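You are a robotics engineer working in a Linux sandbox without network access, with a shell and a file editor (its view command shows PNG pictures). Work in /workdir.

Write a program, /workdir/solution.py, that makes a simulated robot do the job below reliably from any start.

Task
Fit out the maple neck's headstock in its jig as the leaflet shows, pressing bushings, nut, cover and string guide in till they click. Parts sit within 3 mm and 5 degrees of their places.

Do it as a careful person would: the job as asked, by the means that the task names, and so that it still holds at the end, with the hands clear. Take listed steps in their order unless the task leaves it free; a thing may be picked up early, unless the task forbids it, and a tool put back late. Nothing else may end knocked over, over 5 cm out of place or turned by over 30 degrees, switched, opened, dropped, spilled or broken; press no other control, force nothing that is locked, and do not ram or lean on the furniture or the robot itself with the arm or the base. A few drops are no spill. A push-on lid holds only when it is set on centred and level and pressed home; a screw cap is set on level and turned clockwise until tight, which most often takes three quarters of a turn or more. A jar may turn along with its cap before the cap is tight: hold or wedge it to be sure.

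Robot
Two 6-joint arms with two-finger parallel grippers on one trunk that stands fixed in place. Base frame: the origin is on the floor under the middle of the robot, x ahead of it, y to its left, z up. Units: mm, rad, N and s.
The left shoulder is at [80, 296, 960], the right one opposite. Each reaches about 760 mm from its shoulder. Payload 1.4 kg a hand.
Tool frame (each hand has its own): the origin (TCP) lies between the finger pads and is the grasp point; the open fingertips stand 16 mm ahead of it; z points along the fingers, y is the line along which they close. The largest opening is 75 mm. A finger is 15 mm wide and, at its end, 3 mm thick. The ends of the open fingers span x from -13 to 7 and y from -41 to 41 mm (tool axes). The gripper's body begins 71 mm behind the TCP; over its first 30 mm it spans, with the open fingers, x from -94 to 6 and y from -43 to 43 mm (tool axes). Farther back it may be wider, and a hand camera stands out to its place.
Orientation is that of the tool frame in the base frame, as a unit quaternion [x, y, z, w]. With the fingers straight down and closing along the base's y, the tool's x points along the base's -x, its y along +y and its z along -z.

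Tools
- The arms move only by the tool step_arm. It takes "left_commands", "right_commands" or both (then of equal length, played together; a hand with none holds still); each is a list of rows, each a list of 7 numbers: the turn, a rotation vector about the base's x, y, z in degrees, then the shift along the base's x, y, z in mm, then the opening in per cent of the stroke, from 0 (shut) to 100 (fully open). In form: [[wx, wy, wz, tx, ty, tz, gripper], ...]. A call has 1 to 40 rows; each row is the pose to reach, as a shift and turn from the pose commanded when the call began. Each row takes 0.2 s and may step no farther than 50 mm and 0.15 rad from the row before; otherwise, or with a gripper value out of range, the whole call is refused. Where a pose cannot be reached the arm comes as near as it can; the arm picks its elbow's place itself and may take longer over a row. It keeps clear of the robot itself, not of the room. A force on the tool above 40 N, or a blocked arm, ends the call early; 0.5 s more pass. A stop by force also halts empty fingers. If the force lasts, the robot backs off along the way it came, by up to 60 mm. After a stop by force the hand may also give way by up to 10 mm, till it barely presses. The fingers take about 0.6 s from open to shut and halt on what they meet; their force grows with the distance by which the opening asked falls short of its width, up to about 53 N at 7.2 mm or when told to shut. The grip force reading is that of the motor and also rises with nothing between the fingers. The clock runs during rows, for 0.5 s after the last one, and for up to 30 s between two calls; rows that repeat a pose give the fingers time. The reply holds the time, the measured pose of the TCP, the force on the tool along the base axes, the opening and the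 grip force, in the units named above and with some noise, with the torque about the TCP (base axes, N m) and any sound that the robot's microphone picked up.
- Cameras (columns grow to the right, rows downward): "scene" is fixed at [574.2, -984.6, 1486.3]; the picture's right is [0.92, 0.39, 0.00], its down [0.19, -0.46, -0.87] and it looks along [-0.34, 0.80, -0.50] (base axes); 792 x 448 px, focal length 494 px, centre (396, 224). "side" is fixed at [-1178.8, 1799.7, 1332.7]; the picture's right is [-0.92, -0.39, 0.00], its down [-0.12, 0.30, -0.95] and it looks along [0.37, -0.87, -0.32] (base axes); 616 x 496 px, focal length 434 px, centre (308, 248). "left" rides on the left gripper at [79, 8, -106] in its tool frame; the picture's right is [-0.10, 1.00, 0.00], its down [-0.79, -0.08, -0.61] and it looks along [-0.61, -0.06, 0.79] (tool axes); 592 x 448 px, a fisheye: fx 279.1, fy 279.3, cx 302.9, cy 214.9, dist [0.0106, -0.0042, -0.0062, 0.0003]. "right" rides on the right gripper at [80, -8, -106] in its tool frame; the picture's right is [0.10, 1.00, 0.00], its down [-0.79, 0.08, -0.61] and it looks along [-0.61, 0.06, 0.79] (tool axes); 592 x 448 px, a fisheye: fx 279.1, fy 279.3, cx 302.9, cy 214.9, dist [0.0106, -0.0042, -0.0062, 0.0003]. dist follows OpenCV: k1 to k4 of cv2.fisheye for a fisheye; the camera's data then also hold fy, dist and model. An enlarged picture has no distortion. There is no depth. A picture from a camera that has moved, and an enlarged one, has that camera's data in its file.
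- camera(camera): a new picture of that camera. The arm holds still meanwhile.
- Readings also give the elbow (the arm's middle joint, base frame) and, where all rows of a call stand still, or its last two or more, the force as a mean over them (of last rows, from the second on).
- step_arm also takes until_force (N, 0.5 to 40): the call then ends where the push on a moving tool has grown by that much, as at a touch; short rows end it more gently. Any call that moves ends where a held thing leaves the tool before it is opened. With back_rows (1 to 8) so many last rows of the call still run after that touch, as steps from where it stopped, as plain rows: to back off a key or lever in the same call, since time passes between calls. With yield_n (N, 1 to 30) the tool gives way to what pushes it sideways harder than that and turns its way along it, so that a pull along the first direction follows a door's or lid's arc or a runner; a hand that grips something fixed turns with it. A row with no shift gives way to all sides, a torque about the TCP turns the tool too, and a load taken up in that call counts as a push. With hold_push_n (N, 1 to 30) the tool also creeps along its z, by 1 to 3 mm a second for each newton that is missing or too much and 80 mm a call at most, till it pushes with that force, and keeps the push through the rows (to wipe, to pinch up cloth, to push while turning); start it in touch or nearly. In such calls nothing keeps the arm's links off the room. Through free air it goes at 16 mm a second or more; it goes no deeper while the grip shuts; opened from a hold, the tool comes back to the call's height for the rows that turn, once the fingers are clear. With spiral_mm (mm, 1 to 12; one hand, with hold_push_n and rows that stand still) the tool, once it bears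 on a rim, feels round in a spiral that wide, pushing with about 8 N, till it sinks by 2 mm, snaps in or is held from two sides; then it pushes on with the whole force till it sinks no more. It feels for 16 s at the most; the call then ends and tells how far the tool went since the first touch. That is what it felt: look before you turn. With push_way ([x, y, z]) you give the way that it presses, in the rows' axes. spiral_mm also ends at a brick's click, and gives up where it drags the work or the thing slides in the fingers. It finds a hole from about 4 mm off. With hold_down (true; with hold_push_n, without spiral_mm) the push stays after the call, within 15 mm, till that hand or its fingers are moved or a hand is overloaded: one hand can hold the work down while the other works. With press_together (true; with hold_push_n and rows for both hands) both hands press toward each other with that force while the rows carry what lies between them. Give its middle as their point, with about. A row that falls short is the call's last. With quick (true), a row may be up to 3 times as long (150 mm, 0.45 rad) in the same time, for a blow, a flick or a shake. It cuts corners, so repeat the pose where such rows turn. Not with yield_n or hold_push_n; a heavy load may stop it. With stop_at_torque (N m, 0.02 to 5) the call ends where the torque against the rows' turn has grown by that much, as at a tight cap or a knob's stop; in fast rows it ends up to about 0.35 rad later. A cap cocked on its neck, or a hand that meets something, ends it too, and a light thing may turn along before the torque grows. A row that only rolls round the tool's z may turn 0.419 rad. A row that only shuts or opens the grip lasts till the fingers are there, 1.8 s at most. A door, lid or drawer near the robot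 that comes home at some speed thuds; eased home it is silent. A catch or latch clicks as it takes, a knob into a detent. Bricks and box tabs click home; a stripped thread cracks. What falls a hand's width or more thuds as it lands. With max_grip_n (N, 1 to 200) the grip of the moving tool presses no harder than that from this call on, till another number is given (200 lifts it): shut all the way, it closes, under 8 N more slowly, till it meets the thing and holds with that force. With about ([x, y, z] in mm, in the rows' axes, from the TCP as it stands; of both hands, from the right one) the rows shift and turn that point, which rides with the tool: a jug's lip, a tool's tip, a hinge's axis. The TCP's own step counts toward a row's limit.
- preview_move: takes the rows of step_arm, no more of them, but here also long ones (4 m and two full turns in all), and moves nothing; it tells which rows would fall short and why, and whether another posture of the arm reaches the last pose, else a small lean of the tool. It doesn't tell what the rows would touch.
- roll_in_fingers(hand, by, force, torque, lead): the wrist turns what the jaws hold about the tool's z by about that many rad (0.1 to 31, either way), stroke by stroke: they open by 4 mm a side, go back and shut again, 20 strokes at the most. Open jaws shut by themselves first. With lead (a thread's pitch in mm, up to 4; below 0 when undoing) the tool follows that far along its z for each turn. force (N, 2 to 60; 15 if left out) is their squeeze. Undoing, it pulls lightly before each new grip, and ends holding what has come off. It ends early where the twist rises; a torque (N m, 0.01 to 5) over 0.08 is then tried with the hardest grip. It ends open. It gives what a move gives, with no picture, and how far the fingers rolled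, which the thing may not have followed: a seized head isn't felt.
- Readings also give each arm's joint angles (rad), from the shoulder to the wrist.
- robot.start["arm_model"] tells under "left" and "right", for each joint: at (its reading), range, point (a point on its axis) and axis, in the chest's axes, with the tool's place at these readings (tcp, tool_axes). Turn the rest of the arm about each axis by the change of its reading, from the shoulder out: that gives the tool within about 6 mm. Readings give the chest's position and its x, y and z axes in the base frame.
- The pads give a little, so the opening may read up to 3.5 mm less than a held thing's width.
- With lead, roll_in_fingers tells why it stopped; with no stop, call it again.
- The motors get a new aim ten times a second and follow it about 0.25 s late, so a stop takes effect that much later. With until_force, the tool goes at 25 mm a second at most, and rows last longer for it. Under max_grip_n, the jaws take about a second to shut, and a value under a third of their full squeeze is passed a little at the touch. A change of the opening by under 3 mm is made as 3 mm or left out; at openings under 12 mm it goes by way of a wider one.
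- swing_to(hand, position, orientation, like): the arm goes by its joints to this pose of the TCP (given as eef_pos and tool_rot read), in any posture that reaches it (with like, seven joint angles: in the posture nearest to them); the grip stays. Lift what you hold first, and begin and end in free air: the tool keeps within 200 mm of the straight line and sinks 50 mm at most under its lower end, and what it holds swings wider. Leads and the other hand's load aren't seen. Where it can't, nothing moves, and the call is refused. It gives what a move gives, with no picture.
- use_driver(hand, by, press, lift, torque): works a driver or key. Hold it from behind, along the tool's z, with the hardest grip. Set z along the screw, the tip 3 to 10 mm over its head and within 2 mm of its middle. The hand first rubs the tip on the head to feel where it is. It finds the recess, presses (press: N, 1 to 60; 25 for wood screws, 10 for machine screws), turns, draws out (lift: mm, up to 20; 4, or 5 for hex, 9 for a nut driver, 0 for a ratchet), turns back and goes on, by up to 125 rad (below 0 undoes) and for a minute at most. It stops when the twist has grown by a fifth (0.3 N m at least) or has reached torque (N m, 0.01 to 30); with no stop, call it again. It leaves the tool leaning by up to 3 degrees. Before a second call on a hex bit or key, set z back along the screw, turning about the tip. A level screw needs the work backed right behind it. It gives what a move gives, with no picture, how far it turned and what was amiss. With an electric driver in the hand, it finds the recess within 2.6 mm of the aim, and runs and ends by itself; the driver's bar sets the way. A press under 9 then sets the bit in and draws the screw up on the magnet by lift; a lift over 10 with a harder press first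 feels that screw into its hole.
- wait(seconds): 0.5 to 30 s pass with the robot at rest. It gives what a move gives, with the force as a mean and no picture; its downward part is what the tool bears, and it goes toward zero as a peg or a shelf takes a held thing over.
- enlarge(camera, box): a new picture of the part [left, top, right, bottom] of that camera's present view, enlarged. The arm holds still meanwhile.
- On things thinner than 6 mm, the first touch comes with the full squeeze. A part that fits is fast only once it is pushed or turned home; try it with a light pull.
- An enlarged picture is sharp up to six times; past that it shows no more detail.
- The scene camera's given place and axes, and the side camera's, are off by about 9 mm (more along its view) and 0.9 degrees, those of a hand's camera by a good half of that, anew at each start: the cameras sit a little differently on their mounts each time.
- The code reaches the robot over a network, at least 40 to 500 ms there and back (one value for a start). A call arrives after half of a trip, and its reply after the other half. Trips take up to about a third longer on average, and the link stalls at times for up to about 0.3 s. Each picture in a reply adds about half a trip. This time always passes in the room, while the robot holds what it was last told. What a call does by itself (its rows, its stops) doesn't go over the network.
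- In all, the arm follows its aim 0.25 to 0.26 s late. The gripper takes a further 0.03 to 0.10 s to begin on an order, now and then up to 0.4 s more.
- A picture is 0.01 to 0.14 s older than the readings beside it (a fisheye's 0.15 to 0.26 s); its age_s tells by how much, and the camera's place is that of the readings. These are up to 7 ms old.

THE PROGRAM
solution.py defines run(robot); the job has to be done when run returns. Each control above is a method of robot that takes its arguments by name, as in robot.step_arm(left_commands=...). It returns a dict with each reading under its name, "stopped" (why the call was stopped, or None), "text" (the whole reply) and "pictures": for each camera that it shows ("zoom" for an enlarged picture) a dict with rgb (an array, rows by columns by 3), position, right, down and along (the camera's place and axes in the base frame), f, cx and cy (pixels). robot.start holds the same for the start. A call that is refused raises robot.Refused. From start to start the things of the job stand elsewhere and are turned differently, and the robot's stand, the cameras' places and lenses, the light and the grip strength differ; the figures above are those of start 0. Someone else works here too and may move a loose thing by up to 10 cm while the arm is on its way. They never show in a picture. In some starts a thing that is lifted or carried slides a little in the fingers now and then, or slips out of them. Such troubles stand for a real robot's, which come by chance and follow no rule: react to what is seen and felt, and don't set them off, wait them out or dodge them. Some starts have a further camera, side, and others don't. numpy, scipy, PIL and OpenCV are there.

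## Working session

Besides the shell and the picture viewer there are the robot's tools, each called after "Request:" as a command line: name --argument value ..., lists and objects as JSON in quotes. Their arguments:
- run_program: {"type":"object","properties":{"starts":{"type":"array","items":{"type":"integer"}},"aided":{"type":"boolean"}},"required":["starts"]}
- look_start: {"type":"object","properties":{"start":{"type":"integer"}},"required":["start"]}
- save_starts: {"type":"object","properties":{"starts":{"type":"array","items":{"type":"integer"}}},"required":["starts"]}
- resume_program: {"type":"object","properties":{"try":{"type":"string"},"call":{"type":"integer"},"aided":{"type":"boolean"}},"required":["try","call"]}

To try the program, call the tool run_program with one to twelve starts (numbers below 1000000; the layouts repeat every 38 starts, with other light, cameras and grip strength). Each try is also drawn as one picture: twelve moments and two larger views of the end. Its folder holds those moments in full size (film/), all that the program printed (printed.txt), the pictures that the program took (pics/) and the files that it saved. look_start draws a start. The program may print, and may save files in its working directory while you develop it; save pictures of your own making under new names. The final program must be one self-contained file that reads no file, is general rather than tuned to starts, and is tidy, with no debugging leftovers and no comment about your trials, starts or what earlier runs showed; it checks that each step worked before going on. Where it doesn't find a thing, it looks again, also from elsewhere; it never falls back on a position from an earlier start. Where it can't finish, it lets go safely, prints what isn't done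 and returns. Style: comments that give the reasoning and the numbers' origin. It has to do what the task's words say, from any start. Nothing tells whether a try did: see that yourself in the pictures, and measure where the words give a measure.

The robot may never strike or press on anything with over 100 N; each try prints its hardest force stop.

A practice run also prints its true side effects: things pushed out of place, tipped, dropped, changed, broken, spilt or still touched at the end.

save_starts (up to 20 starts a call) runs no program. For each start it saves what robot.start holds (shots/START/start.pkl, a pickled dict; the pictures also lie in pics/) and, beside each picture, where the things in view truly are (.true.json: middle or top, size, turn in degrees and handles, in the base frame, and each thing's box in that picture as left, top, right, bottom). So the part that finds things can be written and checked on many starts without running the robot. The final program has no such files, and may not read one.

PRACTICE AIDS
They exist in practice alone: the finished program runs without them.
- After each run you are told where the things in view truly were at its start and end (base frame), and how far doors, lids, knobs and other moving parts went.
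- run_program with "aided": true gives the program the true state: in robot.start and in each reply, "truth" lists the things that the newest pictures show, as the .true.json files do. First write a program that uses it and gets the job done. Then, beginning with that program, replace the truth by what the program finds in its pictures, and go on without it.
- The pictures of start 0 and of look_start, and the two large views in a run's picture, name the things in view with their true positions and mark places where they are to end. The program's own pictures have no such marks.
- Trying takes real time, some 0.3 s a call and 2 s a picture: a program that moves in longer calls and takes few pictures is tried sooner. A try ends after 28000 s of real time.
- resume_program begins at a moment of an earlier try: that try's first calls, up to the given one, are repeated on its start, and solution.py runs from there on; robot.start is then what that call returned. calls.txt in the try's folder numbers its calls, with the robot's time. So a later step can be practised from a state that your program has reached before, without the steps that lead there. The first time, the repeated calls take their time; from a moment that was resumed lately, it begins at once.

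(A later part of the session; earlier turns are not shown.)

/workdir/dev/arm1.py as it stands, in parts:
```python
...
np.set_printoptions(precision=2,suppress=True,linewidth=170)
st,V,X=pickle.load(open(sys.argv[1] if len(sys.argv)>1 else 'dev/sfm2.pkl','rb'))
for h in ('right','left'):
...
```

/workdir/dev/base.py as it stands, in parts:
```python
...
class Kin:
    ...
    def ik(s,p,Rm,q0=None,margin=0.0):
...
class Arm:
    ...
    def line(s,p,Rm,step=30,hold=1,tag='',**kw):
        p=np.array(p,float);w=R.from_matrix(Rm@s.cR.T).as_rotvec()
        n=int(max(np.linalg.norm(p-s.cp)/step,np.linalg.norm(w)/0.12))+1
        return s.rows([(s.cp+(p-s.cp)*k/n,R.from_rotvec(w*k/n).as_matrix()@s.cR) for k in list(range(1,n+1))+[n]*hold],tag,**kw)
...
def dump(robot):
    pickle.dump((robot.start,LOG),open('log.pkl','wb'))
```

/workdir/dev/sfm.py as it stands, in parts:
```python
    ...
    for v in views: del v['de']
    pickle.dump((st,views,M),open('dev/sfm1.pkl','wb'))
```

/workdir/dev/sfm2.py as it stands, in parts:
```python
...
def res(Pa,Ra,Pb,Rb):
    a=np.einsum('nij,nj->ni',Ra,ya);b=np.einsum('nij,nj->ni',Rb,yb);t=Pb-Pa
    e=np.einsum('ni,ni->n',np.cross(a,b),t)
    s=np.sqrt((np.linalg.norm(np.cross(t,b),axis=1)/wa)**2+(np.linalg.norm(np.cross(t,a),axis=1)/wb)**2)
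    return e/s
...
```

```bash
cd /workdir; cat > dev/sfm3.py <<'EOF'
import sys; sys.path.insert(0,'dev')
from sfm import *
from scipy.sparse.csgraph import connected_components
np.set_printoptions(precision=2,suppress=True,linewidth=170)
st,V,M=pickle.load(open('dev/sfm1.pkl','rb'))
_,V2,_=pickle.load(open('dev/sfm2.pkl','rb'))
P=np.array([v['P'] for v in V2]);RR=np.array([v['Rt'] for v in V2]);n=len(V)
P0=np.array([v['p'] for v in V]);R0=np.array([v['R'] for v in V])
off=np.cumsum([0]+[len(v['y']) for v in V]);Y=np.vstack([v['y'] for v in V]);W=np.concatenate([v['w'] for v in V]);vid=np.repeat(np.arange(n),np.diff(off))
a=np.concatenate([off[m[0]]+m[2] for m in M]);b=np.concatenate([off[m[1]]+m[3] for m in M])
A_=np.einsum('nij,nj->ni',RR[vid[a]],Y[a]);B_=np.einsum('nij,nj->ni',RR[vid[b]],Y[b]);t=P[vid[b]]-P[vid[a]]
e=np.einsum('ni,ni->n',np.cross(A_,B_),t)/np.sqrt((np.linalg.norm(np.cross(t,B_),axis=1)/W[a])**2+(np.linalg.norm(np.cross(t,A_),axis=1)/W[b])**2)
ok=(np.abs(e)<0.8)&(np.linalg.norm(Y[a]-Y[b],axis=1)>0.01);a,b=a[ok],b[ok]
nc,lab=connected_components(sp.csr_matrix((np.ones(len(a)),(a,b)),shape=(len(Y),)*2),directed=False)
cnt=np.bincount(lab);obs=np.nonzero(cnt[lab]>=3)[0];_,pid=np.unique(lab[obs],return_inverse=True);m=pid.max()+1
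y=Y[obs];w0=W[obs];c=vid[obs];print(m,len(obs))
d=np.einsum('nij,nj->ni',RR[c],y);Pm=np.eye(3)-d[:,:,None]*d[:,None,:]
H=np.zeros((m,3,3));g=np.zeros((m,3));np.add.at(H,pid,Pm);np.add.at(g,pid,np.einsum('nij,nj->ni',Pm,P[c]))
X=np.linalg.solve(H+1e-9*np.eye(3),g[...,None])[...,0]
good=(np.linalg.eigvalsh(H)[:,0]>0.02)&(X[:,2]>700)&(X[:,2]<950)
k=good[pid];y,w0,c=y[k],w0[k],c[k];_,pid=np.unique(pid[k],return_inverse=True);X=X[good];m=len(X);print(m)
hand=np.array([v['h']=='left' for v in V]).astype(int)
intr=np.zeros(2)
for it,sc in enumerate([3,2,1,1,.7,.5,.5,.4,.4,.4,.4,.4,.4,.4,.4]):
    Z=np.einsum('nji,nj->ni',RR[c],X[pid]-P[c]);uv=Z[:,:2]/Z[:,2:];ob=y[:,:2]/y[:,2:]
    r=(uv*(1+intr[hand[c]][:,None])-ob)*w0[:,None]
    D=np.zeros((len(Z),2,3));D[:,0,0]=D[:,1,1]=1/Z[:,2];D[:,:,2]=-uv/Z[:,2:];D*=w0[:,None,None]
    DX=D@RR[c].transpose(0,2,1);DR=np.cross(DX,(X[pid]-P[c])[:,None,:])
    Jm=np.concatenate([-DX,DR,DX,(uv*w0[:,None])[:,:,None]],2);w=1/np.sqrt(1+(r**2).sum(1)/sc**2)/sc
    idx=np.c_[c[:,None]*6+np.arange(6),6*n+pid[:,None]*3+np.arange(3),6*n+3*m+hand[c]];idx=np.repeat(idx[:,None],2,1)
    A=sp.csr_matrix(((Jm*w[:,None,None]).ravel(),(np.repeat(np.arange(2*len(r)),10),idx.ravel())),shape=(2*len(r),6*n+3*m+2))
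    pw=np.r_[np.tile([1/15.]*3+[1/0.1]*3,n)**2,np.full(3*m,1e-6),[1e-3 if len(sys.argv)>1 else 1e14]*2]
    dev=np.r_[np.c_[P-P0,R.from_matrix(RR@R0.transpose(0,2,1)).as_rotvec()].ravel(),np.zeros(3*m+2)]
    dd=-spl.spsolve((A.T@A+sp.diags(pw)).tocsc(),A.T@(r*w[:,None]).ravel()+pw*dev)
    d=dd[:6*n].reshape(n,6);P+=d[:,:3];RR=R.from_rotvec(d[:,3:]).as_matrix()@RR;X+=dd[6*n:-2].reshape(m,3);intr+=dd[-2:]
    rn=np.linalg.norm(r,axis=1)
print(np.median(rn),(rn<1).mean(),intr*1e3)
bad=np.bincount(pid,rn>1,m)>0;X=X[~bad]
rng=np.random.default_rng(0)
def plane(Y,th=0.3):
    best=None
    for k in range(3000):
        s=Y[rng.choice(len(Y),3,replace=False)];nn=np.cross(s[1]-s[0],s[2]-s[0]);nn/=np.linalg.norm(nn)+1e-9
        mm=np.abs((Y-s[0])@nn)<th
        if best is None or mm.sum()>best.sum(): best=mm
    Z=Y[best];nn=np.linalg.svd(Z-Z.mean(0),full_matrices=False)[2][2];nn*=np.sign(nn[2]);print(best.sum(),len(Y),nn*1000,Z.mean(0),np.std((Z-Z.mean(0))@nn),Z.min(0),Z.max(0))
    return nn,Z.mean(0)
nn,c0=plane(X[(X[:,2]<748)])
Q=R.align_vectors([[0,0,1]],[nn])[0].as_matrix();c1=np.r_[c0[:2],740]
P=(P-c0)@Q.T+c1;RR=Q@RR;X=(X-c0)@Q.T+c1
plane(X[(X[:,0]<345)&(X[:,2]>760)])
h,e=np.histogram(X[:,2],np.arange(735,790,0.5));print([(float(a),int(b)) for a,b in zip(e,h) if b>10])
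for v,p,r_ in zip(V2,P,RR): v['P']=p;v['Rt']=r_
pickle.dump((st,V2,X),open('dev/sfm3.pkl','wb'))
from PIL import Image,ImageDraw
im=Image.new('RGB',(1800,1000),'white');dr=ImageDraw.Draw(im)
for x in X:
    col=tuple(int(v) for v in cv2.applyColorMap(np.uint8([[np.clip((x[2]-735)*5,0,255)]]),cv2.COLORMAP_JET)[0,0,::-1])
    u,v=(x[1]+450)*2,(x[0]-250)*2;dr.ellipse([u-2,v-2,u+2,v+2],fill=col)
    u,v=(x[1]+450)*2,990-(x[2]-730)*5;dr.ellipse([u-1,v-1,u+1,v+1],fill=col)
im.save('v/a.png')
EOF
time python3 dev/sfm3.py 1;  python3 dev/sfm3.py; python3 dev/arm1.py dev/sfm3.pkl | awk '!/^\[/'
```

```text
2525 14735
2496
0.2606504693820242 0.8095335655261899 [0.15 0.67]
101 288 [  9.26  22.54 999.7 ] [409.04 -84.22 741.72] 0.15611727433020128 [ 276.6  -380.71  731.33] [721.4  377.   747.92]
106 106 [  9.3    1.5  999.96] [302.12  67.67 766.82] 1.2895461824952184 [ 273.59 -153.56  761.05] [325.08 317.01 771.08]
[(739.0, 21), (739.5, 67), (740.0, 68), (740.5, 17), (741.0, 12), (750.0, 11), (750.5, 17), (751.0, 25), (751.5, 32), (752.0, 40), (752.5, 25), (753.0, 27), (753.5, 14), (759.5, 18), (760.5, 20), (761.0, 11), (761.5, 16), (762.0, 11), (762.5, 11), (765.5, 11), (766.0, 20), (766.5, 21), (767.0, 30), (767.5, 14), (769.0, 19), (769.5, 190), (770.0, 187), (770.5, 14), (781.0, 16), (782.0, 11)]
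2525 14735
2496
0.26086466582027285 0.8093286894762002 [-0.  0.]
100 289 [  8.79  21.8  999.72] [406.5  -64.8  741.27] 0.15392339006027753 [ 274.59 -369.44  730.12] [721.55 391.92 747.45]
104 104 [ 11.93   1.98 999.93] [301.68  71.47 766.81] 1.2309126332097187 [ 273.52 -153.55  761.18] [325.07 317.09 770.99]
[(739.0, 19), (739.5, 59), (740.0, 79), (740.5, 17), (741.0, 12), (749.5, 11), (750.0, 13), (750.5, 17), (751.0, 26), (751.5, 33), (752.0, 38), (752.5, 27), (753.0, 28), (753.5, 12), (754.5, 11), (755.0, 11), (760.0, 15), (760.5, 20), (761.0, 14), (761.5, 13), (762.0, 12), (762.5, 13), (765.5, 13), (766.0, 14), (766.5, 24), (767.0, 29), (767.5, 13), (769.0, 65), (769.5, 301), (770.0, 35), (781.0, 17), (781.5, 15)]
right [  79.8    -6.81 -106.29] [0.74 0.41 0.24]
0 [0.54 0.71 0.49 0.42 0.35 0.63] 
  off [  6.6   21.71   9.13 -37.83 -13.8   -5.1 ] mount [-4.48  1.83  5.26 -3.55 -6.01 -5.17] world [ -1.2  -21.33   8.87  -5.61 -11.41  11.68] -4.040628825012244 
  comp [-0.  0.  0.  0.  0.  0.] bl [0. 0. 0. 0. 0. 0.] gbl [0. 0. 0. 0. 0. 0.]
1 [0.49 0.7  0.43 0.31 0.3  0.63] 
  off [  6.33  13.84   9.08 -35.25 -14.44  -5.29] mount [-4.61  1.84  6.58 -3.97 -7.59 -5.1 ] world [ -1.69 -23.89   8.74  -4.54 -11.05  12.13] -2.9128483990766423 
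  comp [ 0.    0.67  0.24  4.97 20.47 44.09] bl [0. 0. 0. 0. 0. 0.] gbl [0. 0. 0. 0. 0. 0.]
2 [0.35 0.57 0.37 0.25 0.29 0.35] 
  off [  5.69  15.14   9.72 -33.73 -14.39  -5.37] mount [-5.04  1.95  5.25 -3.93 -8.08 -5.58] world [ -1.18 -24.27   8.42  -4.35 -10.94  10.73] -2.5560423721395464 
  comp [ 0.    0.62 -0.08  5.18 11.98 66.46] bl [-2.57 -0.69  0.26  0.64 -1.41 -1.6 ] gbl [-0.  0.  0.  0.  0.  0.]
3 [0.35 0.57 0.37 0.22 0.29 0.35] 
  off [  5.48   7.44   4.84 -33.78 -14.23  -5.44] mount [-5.03  1.95  5.55 -3.97 -8.57 -5.52] world [ -1.08 -24.51   8.61  -4.33 -10.81  11.06] -2.455339281118934 
  comp [-0.    0.62  0.04  5.58  4.4   1.02] bl [-2.57 -0.65  0.28  0.64 -1.2  -1.65] gbl [ 0.    7.8   4.31  0.38  1.47 22.16]
left [  79.23    7.83 -106.76] [0.2  0.33 0.17]
0 [0.65 0.64 0.48 0.33 0.52 0.64] 
  off [ -1.33  15.9    7.12  12.55  35.82 -30.52] mount [-6.56  4.84 -2.47 -2.6  -4.84 29.96] world [ -2.54 -16.81   5.11  -2.12 -13.33   6.24] -3.2780679095999115 
  comp [-0.  0.  0.  0.  0.  0.] bl [0. 0. 0. 0. 0. 0.] gbl [0. 0. 0. 0. 0. 0.]
1 [0.57 0.67 0.46 0.29 0.38 0.65] 
  off [ -0.94   6.17  -1.86  16.09  36.23 -30.43] mount [-6.67  4.86 -0.74 -2.48 -7.14 29.78] world [ -2.85 -17.41   5.34  -1.26 -13.98   6.49] -1.3171859693093182 
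  comp [ 0.    0.65  2.16  2.4  22.58 23.46] bl [-0.  0.  0.  0.  0.  0.] gbl [0. 0. 0. 0. 0. 0.]
2 [0.3  0.36 0.36 0.25 0.33 0.27] 
  off [ -0.77   4.26  -1.44  20.12  35.94 -30.46] mount [-7.56  4.78 -1.76 -3.33 -7.26 29.84] world [ -2.8  -15.67   5.92  -2.19 -13.68   3.37] -0.30132781466594577 
  comp [ 0.    0.72  1.25  3.86 12.5  -1.24] bl [-3.27 -1.08 -0.66 -0.38 -1.23 -0.34] gbl [0. 0. 0. 0. 0. 0.]
3 [0.3  0.36 0.36 0.25 0.34 0.27] 
  off [ -0.78   2.99  -2.23  15.87  35.92 -30.48] mount [-7.58  4.77 -1.74 -3.34 -7.44 29.8 ] world [ -2.81 -15.71   5.89  -2.19 -13.69   3.37] -0.28685627693281546 
  comp [ 0.    0.72  1.24  3.86 10.76  1.77] bl [-3.27 -1.08 -0.65 -0.39 -1.2  -0.35] gbl [-0.    1.32  0.81  4.41  0.31 -8.26]
real	1m35.001s
user	1m24.964s
sys	0m3.633s
```

View /workdir/v/a.png

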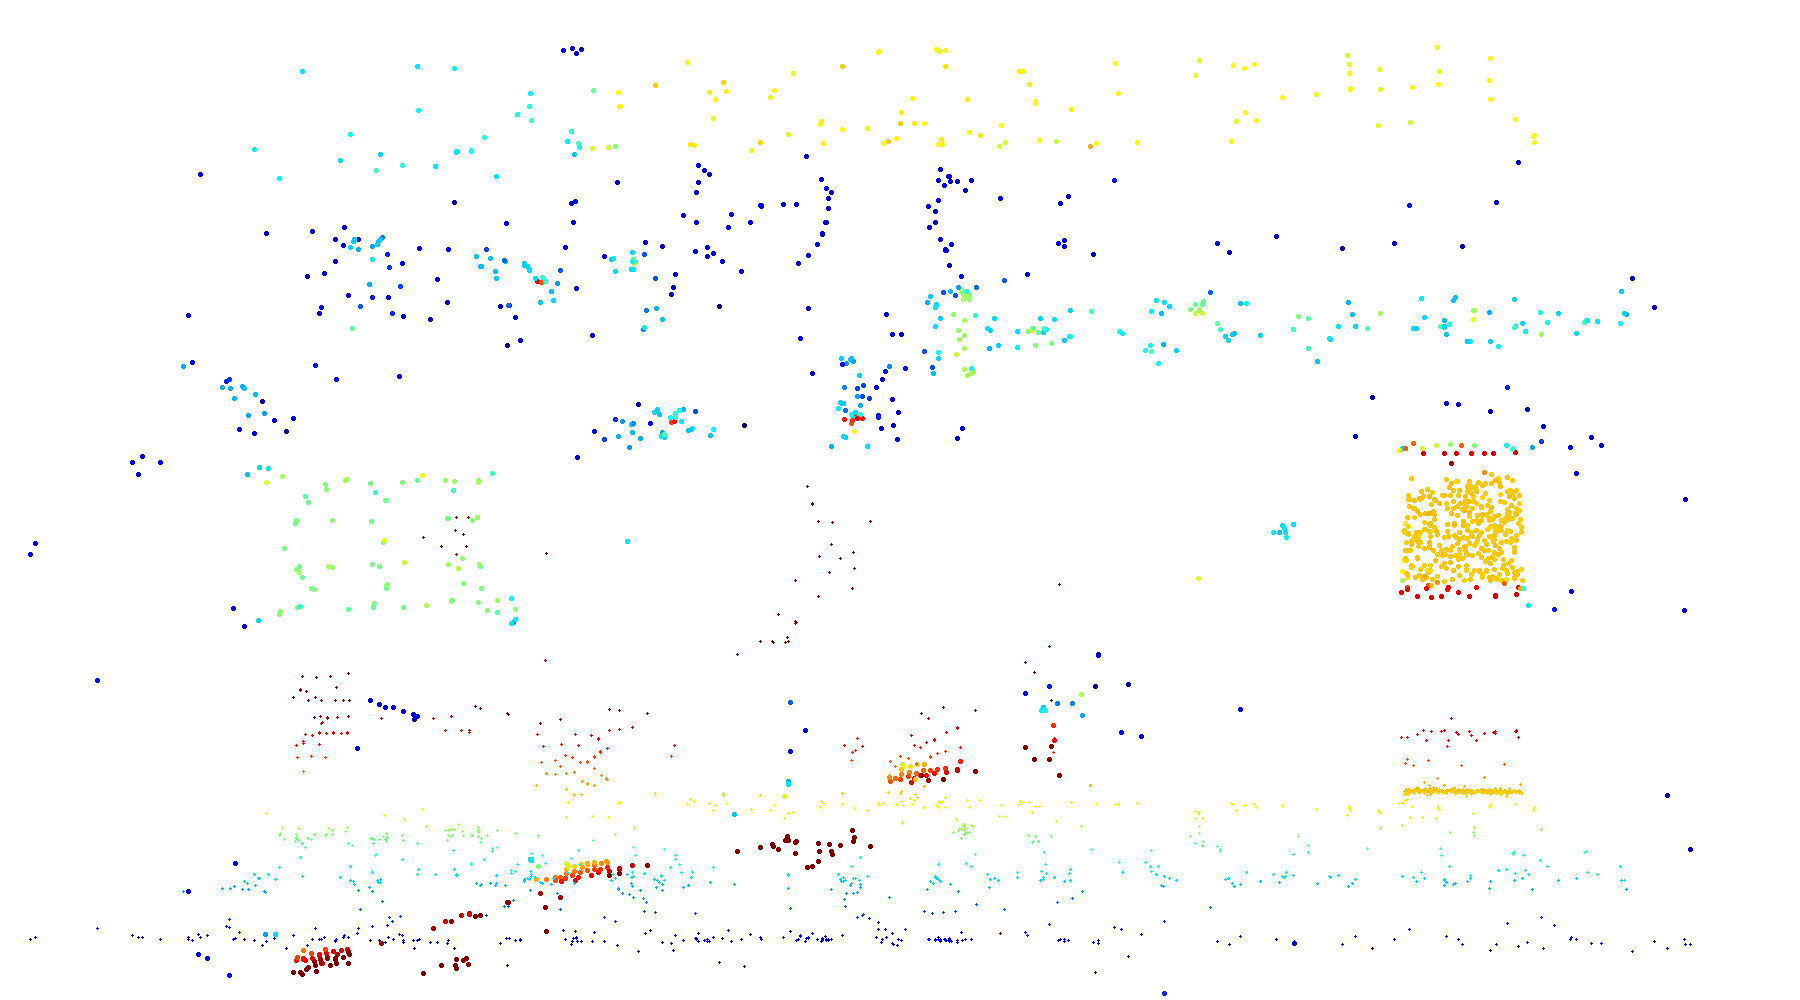

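```bash
cd /workdir; cat > dev/ortho.py <<'EOF'
import sys; sys.path.insert(0,'dev')
from sfm import *
from PIL import Image,ImageDraw
st,V,X=pickle.load(open('dev/sfm3.pkl','rb'))
import os
if os.path.exists('dev/align.pkl'):
    Q,t,s=pickle.load(open('dev/align.pkl','rb'))
    for v in V: v['P']=s*Q@v['P']+t;v['Rt']=Q@v['Rt']
def pj(v,c,Pw):
    Z=(Pw-v['P'])@v['Rt'];return np.stack([c['cx']+c['f']*Z[...,0]/Z[...,2]-.5,c['cy']+c['f']*Z[...,1]/Z[...,2]-.5],-1)
def views_of(P,margin=40):
    out=[]
    for i,v in enumerate(V):
        for k,c in enumerate(v['pics'][1:]):
            u=pj(v,c,np.array(P,float));h,w=c['rgb'].shape[:2]
            if ((np.array(P)-v['P'])@v['Rt'])[2]>0 and margin<u[0]<w-margin and margin<u[1]<h-margin: out.append((c['f']/np.linalg.norm(v['P']-P),i,k+1))
    return sorted(out,reverse=True)
def ortho(i,k,P,hx,hy,s,grid=10,axes=((1,0,0),(0,1,0))):
    v=V[i];c=v['pics'][k]
    xs=np.arange(-hx,hx,1/s);ys=np.arange(-hy,hy,1/s)
    G=np.array(P)+xs[:,None,None]*np.array(axes[0])+ys[None,:,None]*np.array(axes[1])
    u=pj(v,c,G).astype('f4');im=Image.fromarray(cv2.remap(c['rgb'],u[...,0],u[...,1],cv2.INTER_CUBIC));d=ImageDraw.Draw(im)
    a0,a1=np.dot(P,axes[0]),np.dot(P,axes[1])
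    for x in np.arange(np.ceil((a0-hx)/grid)*grid,a0+hx,grid):
        d.text((0,(x-a0+hx)*s),'%d'%x,fill='red')
        for y in np.arange(np.ceil((a1-hy)/grid)*grid,a1+hy,grid):
            uu,vv=(y-a1+hy)*s,(x-a0+hx)*s;d.line([uu-2,vv,uu+2,vv],fill='blue');d.line([uu,vv-2,uu,vv+2],fill='blue')
    for y in np.arange(np.ceil((a1-hy)/grid)*grid,a1+hy,grid): d.text(((y-a1+hy)*s,0),'%d'%y,fill='red')
    d.text((30,15),'view %d/%d cam %s'%(i,k,(v['P']-P).round()),fill='red')
    return im
def sheet(ims,cols,out='v/a.png'):
    w=max(i.width for i in ims);h=max(i.height for i in ims);M=Image.new('RGB',(w*cols,h*((len(ims)+cols-1)//cols)))
    for k,i in enumerate(ims): M.paste(i,(k%cols*w,k//cols*h))
    M.save(out)
if __name__=='__main__':
    sheet([ortho(0,1,[512,-255,761],50,80,5.5),ortho(10,1,[300,-250,754],50,80,5.5),ortho(16,1,[300,-170,754],50,80,5.5),ortho(30,1,[512,290,770],50,80,5.5)],2)
EOF
python3 dev/ortho.py
```

```text
(no output)
```

View /workdir/v/a.png

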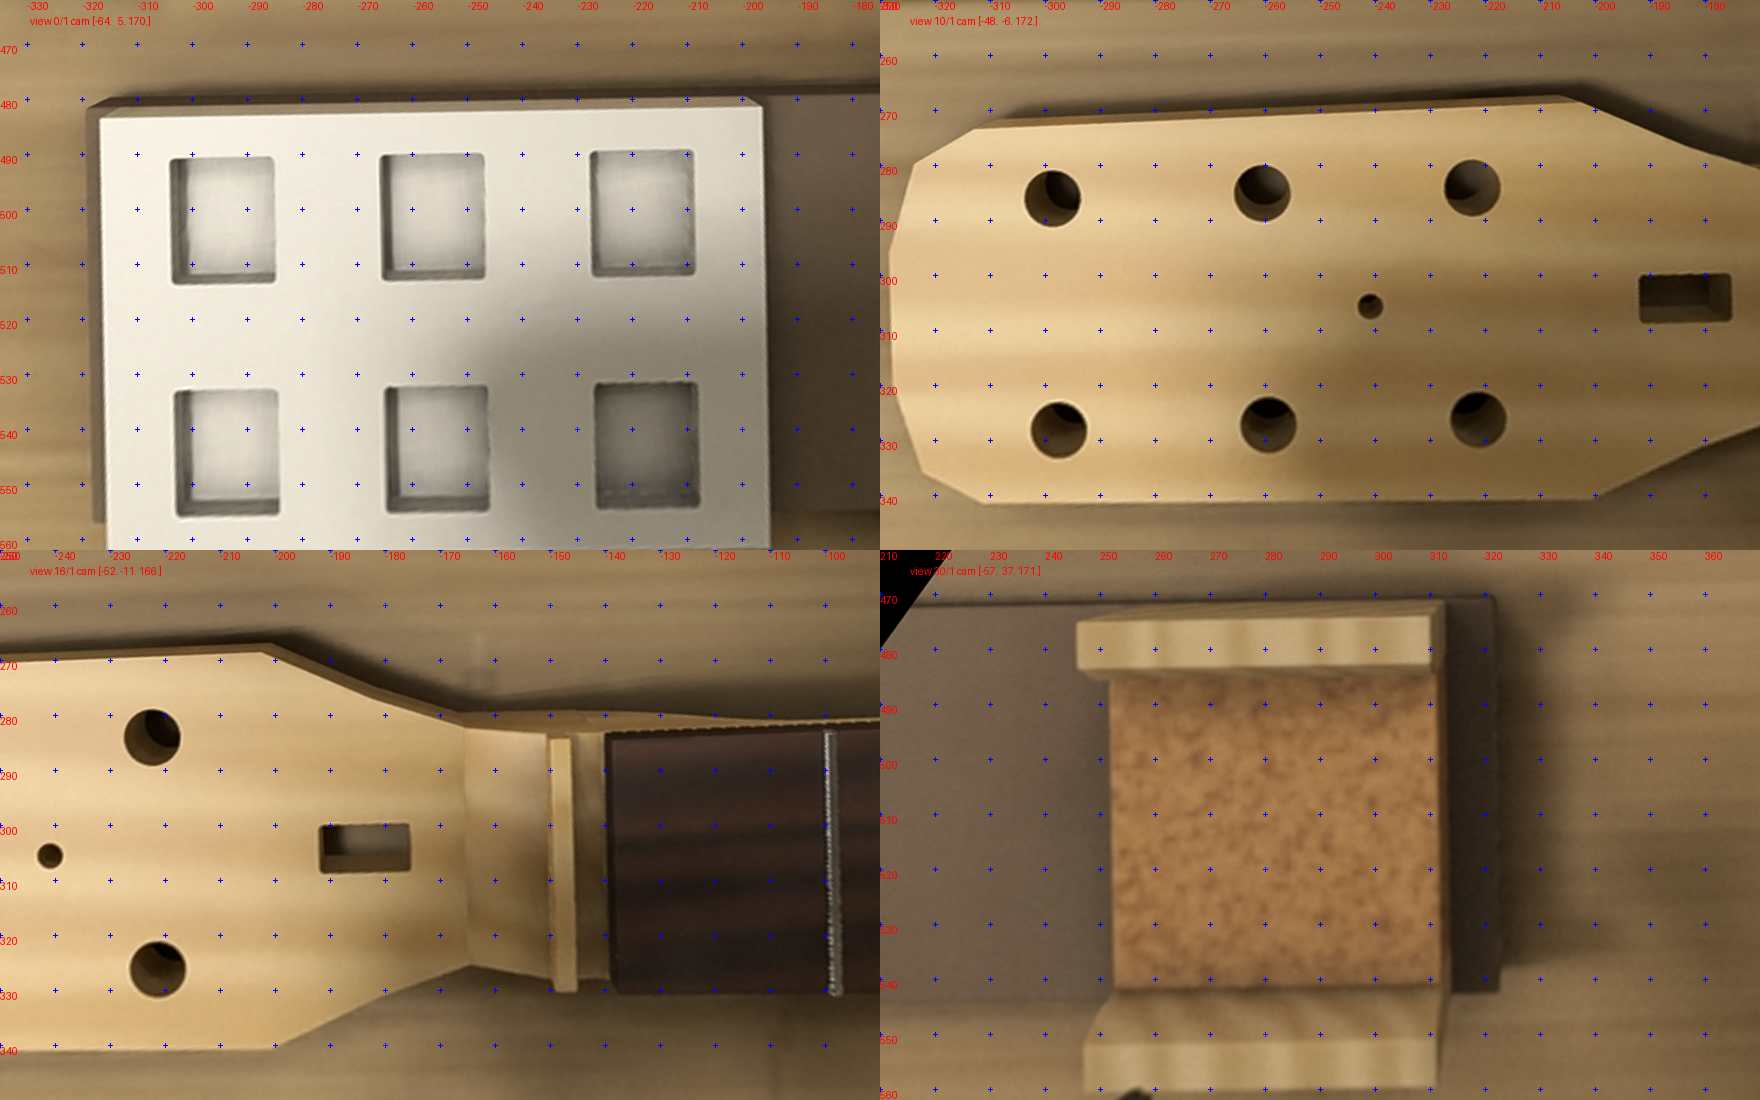

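```bash
cd /workdir; cat > dev/meas.py <<'EOF'
import sys; sys.path.insert(0,'dev')
from ortho import *
from scipy.ndimage import map_coordinates
np.set_printoptions(precision=2,suppress=True,linewidth=170)
def seg(a,b,n=12,m=0.12):
    a,b=np.array(a,float),np.array(b,float);t=np.linspace(m,1-m,n)[:,None]
    return np.c_[a+(b-a)*t,np.tile((b-a)/np.linalg.norm(b-a),(n,1))]
def rect(c,w,l,n=8,m=0.15):
    x,y,z=c;P=[(x-w/2,y-l/2,z),(x+w/2,y-l/2,z),(x+w/2,y+l/2,z),(x-w/2,y+l/2,z)]
    return np.vstack([seg(P[i],P[(i+1)%4],n,m) for i in range(4)])
def circ(c,r,n=24):
    a=np.arange(n)*2*np.pi/n;return np.c_[c[0]+r*np.cos(a),c[1]+r*np.sin(a),np.full(n,c[2]),-np.sin(a),np.cos(a),np.zeros(n)]
def place(E,x,y,yaw,z=0,rx=0,ry=0):
    Q=R.from_euler('xyz',[rx,ry,yaw],degrees=True).as_matrix();return np.c_[E[:,:3]@Q.T+[x,y,z],E[:,3:]@Q.T]
def fit(model,p0,ranges=(1.5,1.0,0.6,0.4,0.3,0.3),minres=2.5,show=None,fixed=(),vis=None):
    names=list(p0);x=np.array([p0[k] for k in names],float)
    f=lambda x:model(type('P',(),dict(zip(names,x))))
    vs=[(i,k) for s,i,k in views_of(f(x)[:,:3].mean(0),-300) if s>minres]
    ims={ik:cv2.GaussianBlur(V[ik[0]]['pics'][ik[1]]['rgb'].astype('f4'),(0,0),0.8) for ik in vs}
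    for rg in ranges:
        E=f(x);dE=[(f(x+np.eye(len(x))[j]*1e-3)-E)[:,:3]/1e-3 for j in range(len(x))];Js=[];rs=[];ids=[]
        for (i,k) in vs:
            v=V[i];c=v['pics'][k];u=pj(v,c,E[:,:3]);t=pj(v,c,E[:,:3]+E[:,3:]*.01)-u;t/=np.linalg.norm(t,axis=1)[:,None];n=np.c_[-t[:,1],t[:,0]]
            sc=c['f']/((E[:,:3]-v['P'])@v['Rt'])[:,2];h,w=c['rgb'].shape[:2]
            ok=(u[:,0]>15)&(u[:,0]<w-15)&(u[:,1]>15)&(u[:,1]<h-15)&(sc>0)
            if vis is not None: ok&=vis(E,v['P'])
            if ok.sum()<3: continue
            N=int(rg*np.median(sc[ok])*2)+3;s=np.arange(-N,N+1)*.5
            prof=sum(cv2.remap(ims[i,k],*np.moveaxis((u[ok,None]+n[ok,None]*s[:,None]+t[ok,None]*o).astype('f4'),-1,0),cv2.INTER_LINEAR) for o in (-2,0,2))/3
            g=np.linalg.norm(prof[:,2:]-prof[:,:-2],axis=2);j=np.clip(g.argmax(1),1,g.shape[1]-2);a=np.arange(len(j))
            d=s[1:-1][j]+.5*np.clip(.5*(g[a,j-1]-g[a,j+1])/(g[a,j-1]-2*g[a,j]+g[a,j+1]-1e-6),-1,1)
            gd=(g.max(1)>3)&(g.argmax(1)==j)
            Jm=np.array([((pj(v,c,E[:,:3]+e*1e-3)-u)*n).sum(1)/1e-3 for e in dE]).T
            Js.append((Jm/sc[:,None])[ok][gd]);rs.append((d/sc[ok])[gd]);ids.append(np.nonzero(ok)[0][gd])
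        Jm=np.vstack(Js);r=np.concatenate(rs);dx=np.zeros(len(x))
        pri=np.diag([1e12 if k in fixed else 1e-2 for k in names])
        for _ in range(10):
            w=1/(1+((r-Jm@dx)/(rg/3))**2);dx=np.linalg.solve(Jm.T@(Jm*w[:,None])+pri,Jm.T@(r*w))
        x=x+dx
    print(len(vs),'views',len(r),'pts med %.3f'%np.median(np.abs(r-Jm@dx)),{k:round(float(v),2) for k,v in zip(names,x)})
    if show:
        E=f(x);out=[]
        vv=[(i,k) for s,i,k in views_of(E[:,:3].mean(0))][:show]
        for i,k in vv:
            im=Image.fromarray(V[i]['pics'][k]['rgb']);d=ImageDraw.Draw(im)
            for u in pj(V[i],V[i]['pics'][k],E[:,:3]): d.point(tuple(u+.5),fill='red');d.point(tuple(u+1),fill='red')
            out.append(im)
        sheet(out,3)
    return dict(zip(names,x))
if __name__=='__main__':
    pl=fit(lambda p:place(np.vstack([rect((sx*p.dx/2,k*p.dy,0),p.w,p.l) for sx in (-1,1) for k in (-1,0,1)]+[rect((0,p.oy,0),p.W,p.L,20,.03)]),p.x,p.y,p.yaw,p.z,p.rx,p.ry),
      dict(x=522.5,y=-266,z=761,yaw=0.5,rx=0,ry=0,dx=42,dy=38,w=22.8,l=18.8,W=79,L=120,oy=0))
    hd=fit(lambda p:place(np.vstack([circ((sx*p.dx/2,k*p.dy,0),p.r) for sx in (-1,1) for k in (-1,0,1)]+[circ((0,p.gy,0),p.gr),rect((0,p.sy,0),p.sw,p.sl)]),p.x,p.y,p.yaw,p.z,p.rx,p.ry),
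      dict(x=306.2,y=-260,z=754,yaw=1.4,rx=0,ry=0,dx=42,dy=38,r=5.1,gy=19,gr=2.3,sy=76,sw=8.8,sl=16.6))
    fit(lambda p:place(np.vstack([rect((sx*p.d,0,0),p.w,p.l,10) for sx in (-1,1)]),p.x,p.y,p.yaw,p.z),dict(x=516,y=283,z=782,yaw=.5,d=35.5,w=8,l=60),ranges=(4,3,2,1.5,1,.5,.3),show=6)
    fit(lambda p:place(rect((0,0,0),p.w,p.l,10),p.x,p.y,p.yaw,p.z),dict(x=513,y=281,z=770,yaw=.5,w=57,l=60),ranges=(2,1.5,1,.5,.3))
EOF
python3 dev/meas.py
```

```text
13 views 730 pts med 0.066 {'x': 522.14, 'y': -267.41, 'z': 762.03, 'yaw': 0.91, 'rx': -0.16, 'ry': -0.09, 'dx': 41.91, 'dy': 38.78, 'w': 22.82, 'l': 19.22, 'W': 79.81, 'L': 117.64, 'oy': -0.12}
6 views 933 pts med 0.056 {'x': 305.8, 'y': -259.79, 'z': 754.59, 'yaw': 1.35, 'rx': -0.14, 'ry': -0.2, 'dx': 41.92, 'dy': 37.97, 'r': 5.08, 'gy': 18.97, 'gr': 2.26, 'sy': 76.0, 'sw': 8.76, 'sl': 16.82}
11 views 94 pts med 0.020 {'x': 517.05, 'y': 281.79, 'z': 781.3, 'yaw': 0.84, 'd': 35.9, 'w': -0.01, 'l': 59.39}
11 views 80 pts med 0.027 {'x': 512.85, 'y': 281.61, 'z': 769.55, 'yaw': 0.87, 'w': 56.95, 'l': 59.53}
```

View /workdir/v/a.png

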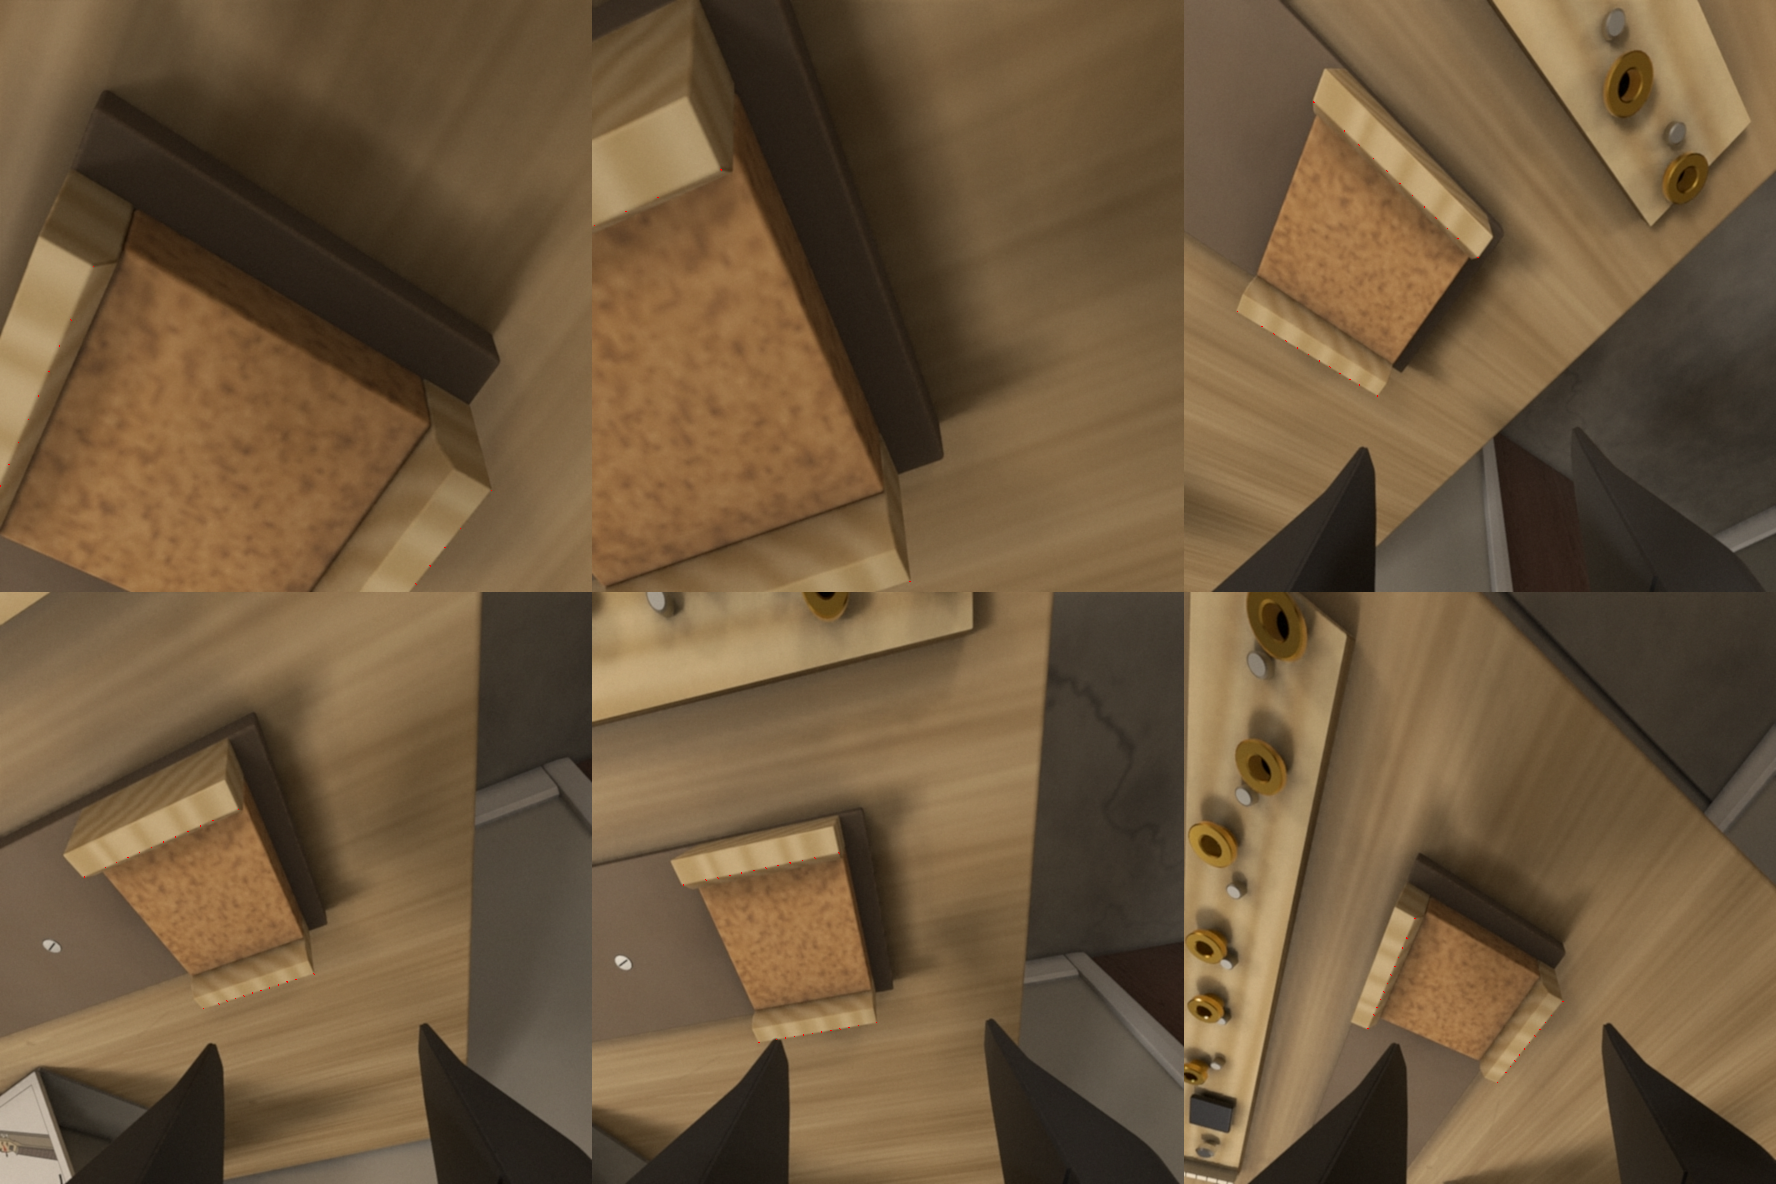

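```bash
cd /workdir; cat > dev/m2.py <<'EOF'
import sys; sys.path.insert(0,'dev')
from meas import *
pl=fit(lambda p:place(np.vstack([rect((sx*p.dx/2,k*p.dy,0),p.w,p.l) for sx in (-1,1) for k in (-1,0,1)]+[rect((0,p.oy,0),p.W,p.L,20,.03)]),p.x,p.y,p.yaw,p.z,p.rx,p.ry),
      dict(x=522.1,y=-265.8,z=762,yaw=0.9,rx=0,ry=0,dx=42,dy=38,w=22.8,l=18.8,W=80,L=120,oy=-.5),ranges=(1,.7,.5,.3,.3))
sheet([ortho(53,1,[422,80,759],35,75,6),ortho(50,1,[422,80,752],35,75,6),ortho(40,1,[422,190,763],35,75,6),ortho(35,1,[422,320,763],35,75,6),ortho(20,1,[392,-200,752],35,75,6),ortho(20,1,[392,-200,780],35,75,6)],2)
EOF
python3 dev/m2.py
```

```text
13 views 674 pts med 0.063 {'x': 522.08, 'y': -265.97, 'z': 762.13, 'yaw': 0.96, 'rx': -0.08, 'ry': -0.0, 'dx': 41.91, 'dy': 39.06, 'w': 22.82, 'l': 18.67, 'W': 79.82, 'L': 119.96, 'oy': -0.42}
```

View /workdir/v/a.png

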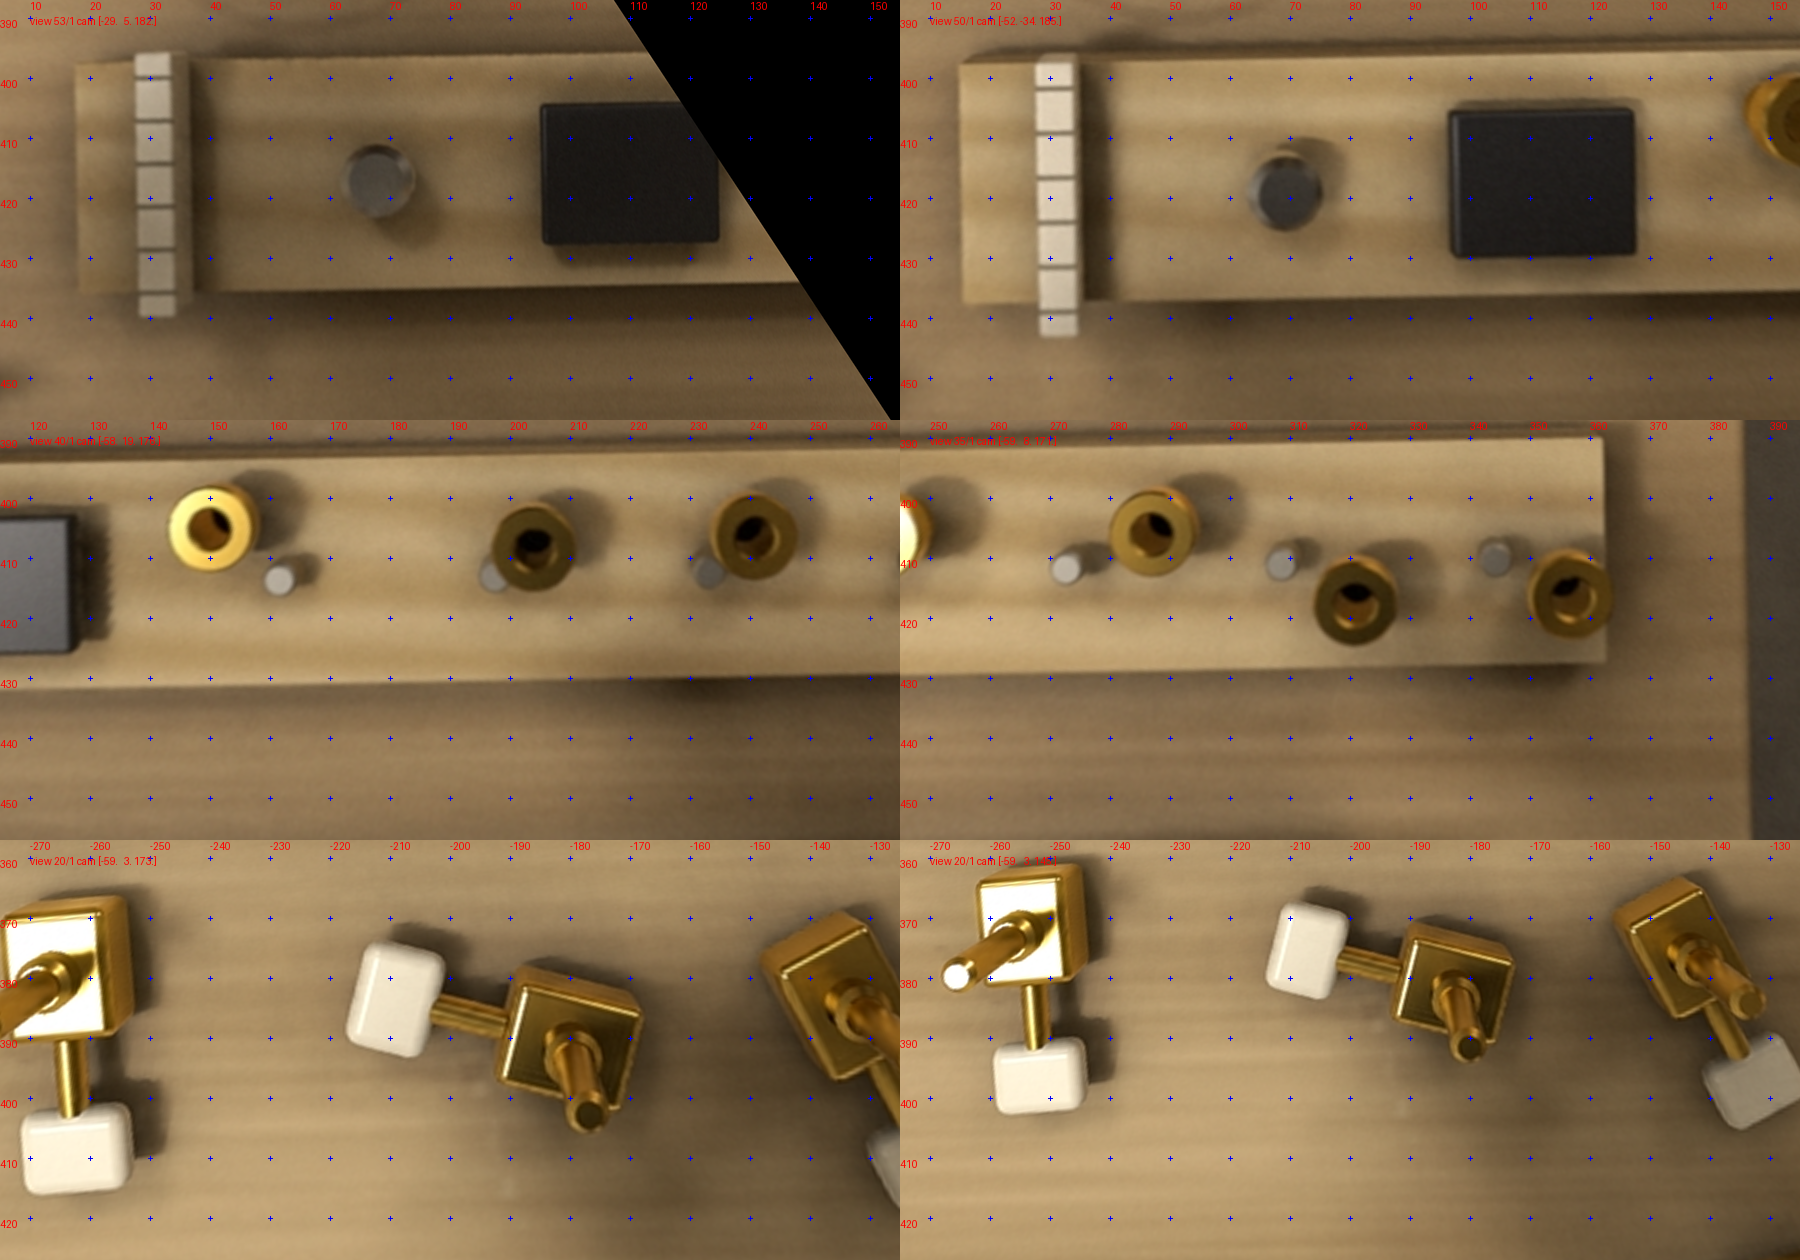

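```bash
cd /workdir; cat > dev/m2.py <<'EOF'
import sys; sys.path.insert(0,'dev')
from meas import *
pl=fit(lambda p:place(np.vstack([rect((sx*p.dx/2,k*p.dy,0),p.w,p.l) for sx in (-1,1) for k in (-1,0,1)]+[rect((0,p.oy,0),p.W,p.L,20,.03)]),p.x,p.y,p.yaw,p.z,p.rx,p.ry),
      dict(x=522.1,y=-256.2,z=762,yaw=0.9,rx=0,ry=0,dx=42,dy=38,w=22.8,l=18.8,W=80,L=120,oy=0),ranges=(1,.7,.5,.3,.3))
print('floor')
def vis(E,C):
    # floor edges: the far ones only
    cen=np.array([[pl['x']+sx*21-k*38*np.radians(pl['yaw']),pl['y']+k*38+sx*21*np.radians(pl['yaw'])] for sx in (-1,1) for k in (-1,0,1)]).repeat(32,0)
    n=np.c_[E[:,4],-E[:,3]];return ((E[:,:2]-C[:2])*n).sum(1)>20
for z in (755,756,757,758):
  fit(lambda p:place(np.vstack([rect((sx*21,k*38,0),22.8,18.8) for sx in (-1,1) for k in (-1,0,1)]),pl['x'],pl['y'],pl['yaw'],p.z),dict(z=z),ranges=(.5,.4,.3,.3),vis=vis)
print('cover');fit(lambda p:place(rect((0,0,0),p.w,p.l,10),p.x,p.y,p.yaw,p.z),dict(x=415.5,y=110,z=758,yaw=.9,w=24,l=30))
print('nut');fit(lambda p:place(rect((0,0,0),p.w,p.l,10),p.x,p.y,p.yaw,p.z),dict(x=417,y=31,z=763,yaw=.9,w=43,l=6))
print('guide');fit(lambda p:place(circ((0,0,0),p.r),p.x,p.y,0,p.z),dict(x=416.3,y=67.7,z=763,r=4.5),ranges=(1,.7,.5,.3,.3))
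for x,y in ((405,150),(408.5,203.8),(406.5,240.5),(406,292),(417,326),(416,361.5)):
    print('bush');fit(lambda p:place(np.vstack([circ((0,0,0),p.r),circ((0,0,0),p.r2)]),p.x,p.y,0,p.z),dict(x=x,y=y,z=763,r=6.7,r2=3.7))
print('rack');fit(lambda p:place(rect((0,0,0),p.w,p.l,40,.02),p.x,p.y,p.yaw,p.z),dict(x=414,y=188,z=752,yaw=.9,w=40,l=347),ranges=(3,2,1,.5,.3),minres=2)
print('board');fit(lambda p:place(rect((0,0,0),p.w,p.l,60,.02),p.x,p.y,p.yaw,p.z),dict(x=518,y=-4,z=752,yaw=.9,w=80,l=640),ranges=(3,2,1,.5,.3),minres=1.5)
EOF
python3 dev/m2.py
```

```text
13 views 2144 pts med 0.048 {'x': 522.06, 'y': -256.07, 'z': 761.74, 'yaw': 0.97, 'rx': -0.06, 'ry': -0.12, 'dx': 41.93, 'dy': 37.97, 'w': 22.87, 'l': 18.9, 'W': 79.88, 'L': 119.93, 'oy': 0.01}
floor
13 views 612 pts med 0.077 {'z': 756.98}
13 views 612 pts med 0.078 {'z': 756.98}
13 views 613 pts med 0.079 {'z': 756.98}
13 views 613 pts med 0.079 {'z': 756.98}
cover
19 views 184 pts med 0.052 {'x': 415.69, 'y': 110.04, 'z': 758.65, 'yaw': 0.97, 'w': 23.78, 'l': 29.63}
nut
15 views 171 pts med 0.047 {'x': 417.15, 'y': 31.93, 'z': 762.9, 'yaw': 0.97, 'w': 42.8, 'l': 5.71}
guide
15 views 181 pts med 0.039 {'x': 416.62, 'y': 68.0, 'z': 763.07, 'r': 4.46}
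bush
16 views 101 pts med 0.037 {'x': 404.99, 'y': 149.86, 'z': 762.86, 'r': 6.74, 'r2': 3.72}
bush
13 views 166 pts med 0.104 {'x': 408.74, 'y': 203.79, 'z': 761.73, 'r': 7.15, 'r2': 3.45}
bush
16 views 131 pts med 0.072 {'x': 406.79, 'y': 240.92, 'z': 761.78, 'r': 7.15, 'r2': 3.38}
bush
11 views 58 pts med 0.136 {'x': 406.44, 'y': 291.06, 'z': 763.03, 'r': 6.29, 'r2': 3.0}
bush
10 views 57 pts med 0.137 {'x': 416.12, 'y': 326.87, 'z': 765.58, 'r': 6.68, 'r2': 3.17}
bush
9 views 69 pts med 0.139 {'x': 416.5, 'y': 360.77, 'z': 761.84, 'r': 5.45, 'r2': 3.63}
rack
15 views 284 pts med 0.044 {'x': 414.62, 'y': 187.22, 'z': 751.99, 'yaw': 0.96, 'w': 39.85, 'l': 344.32}
board
18 views 358 pts med 0.078 {'x': 517.64, 'y': -7.82, 'z': 751.91, 'yaw': 1.03, 'w': 79.71, 'l': 638.09}
```

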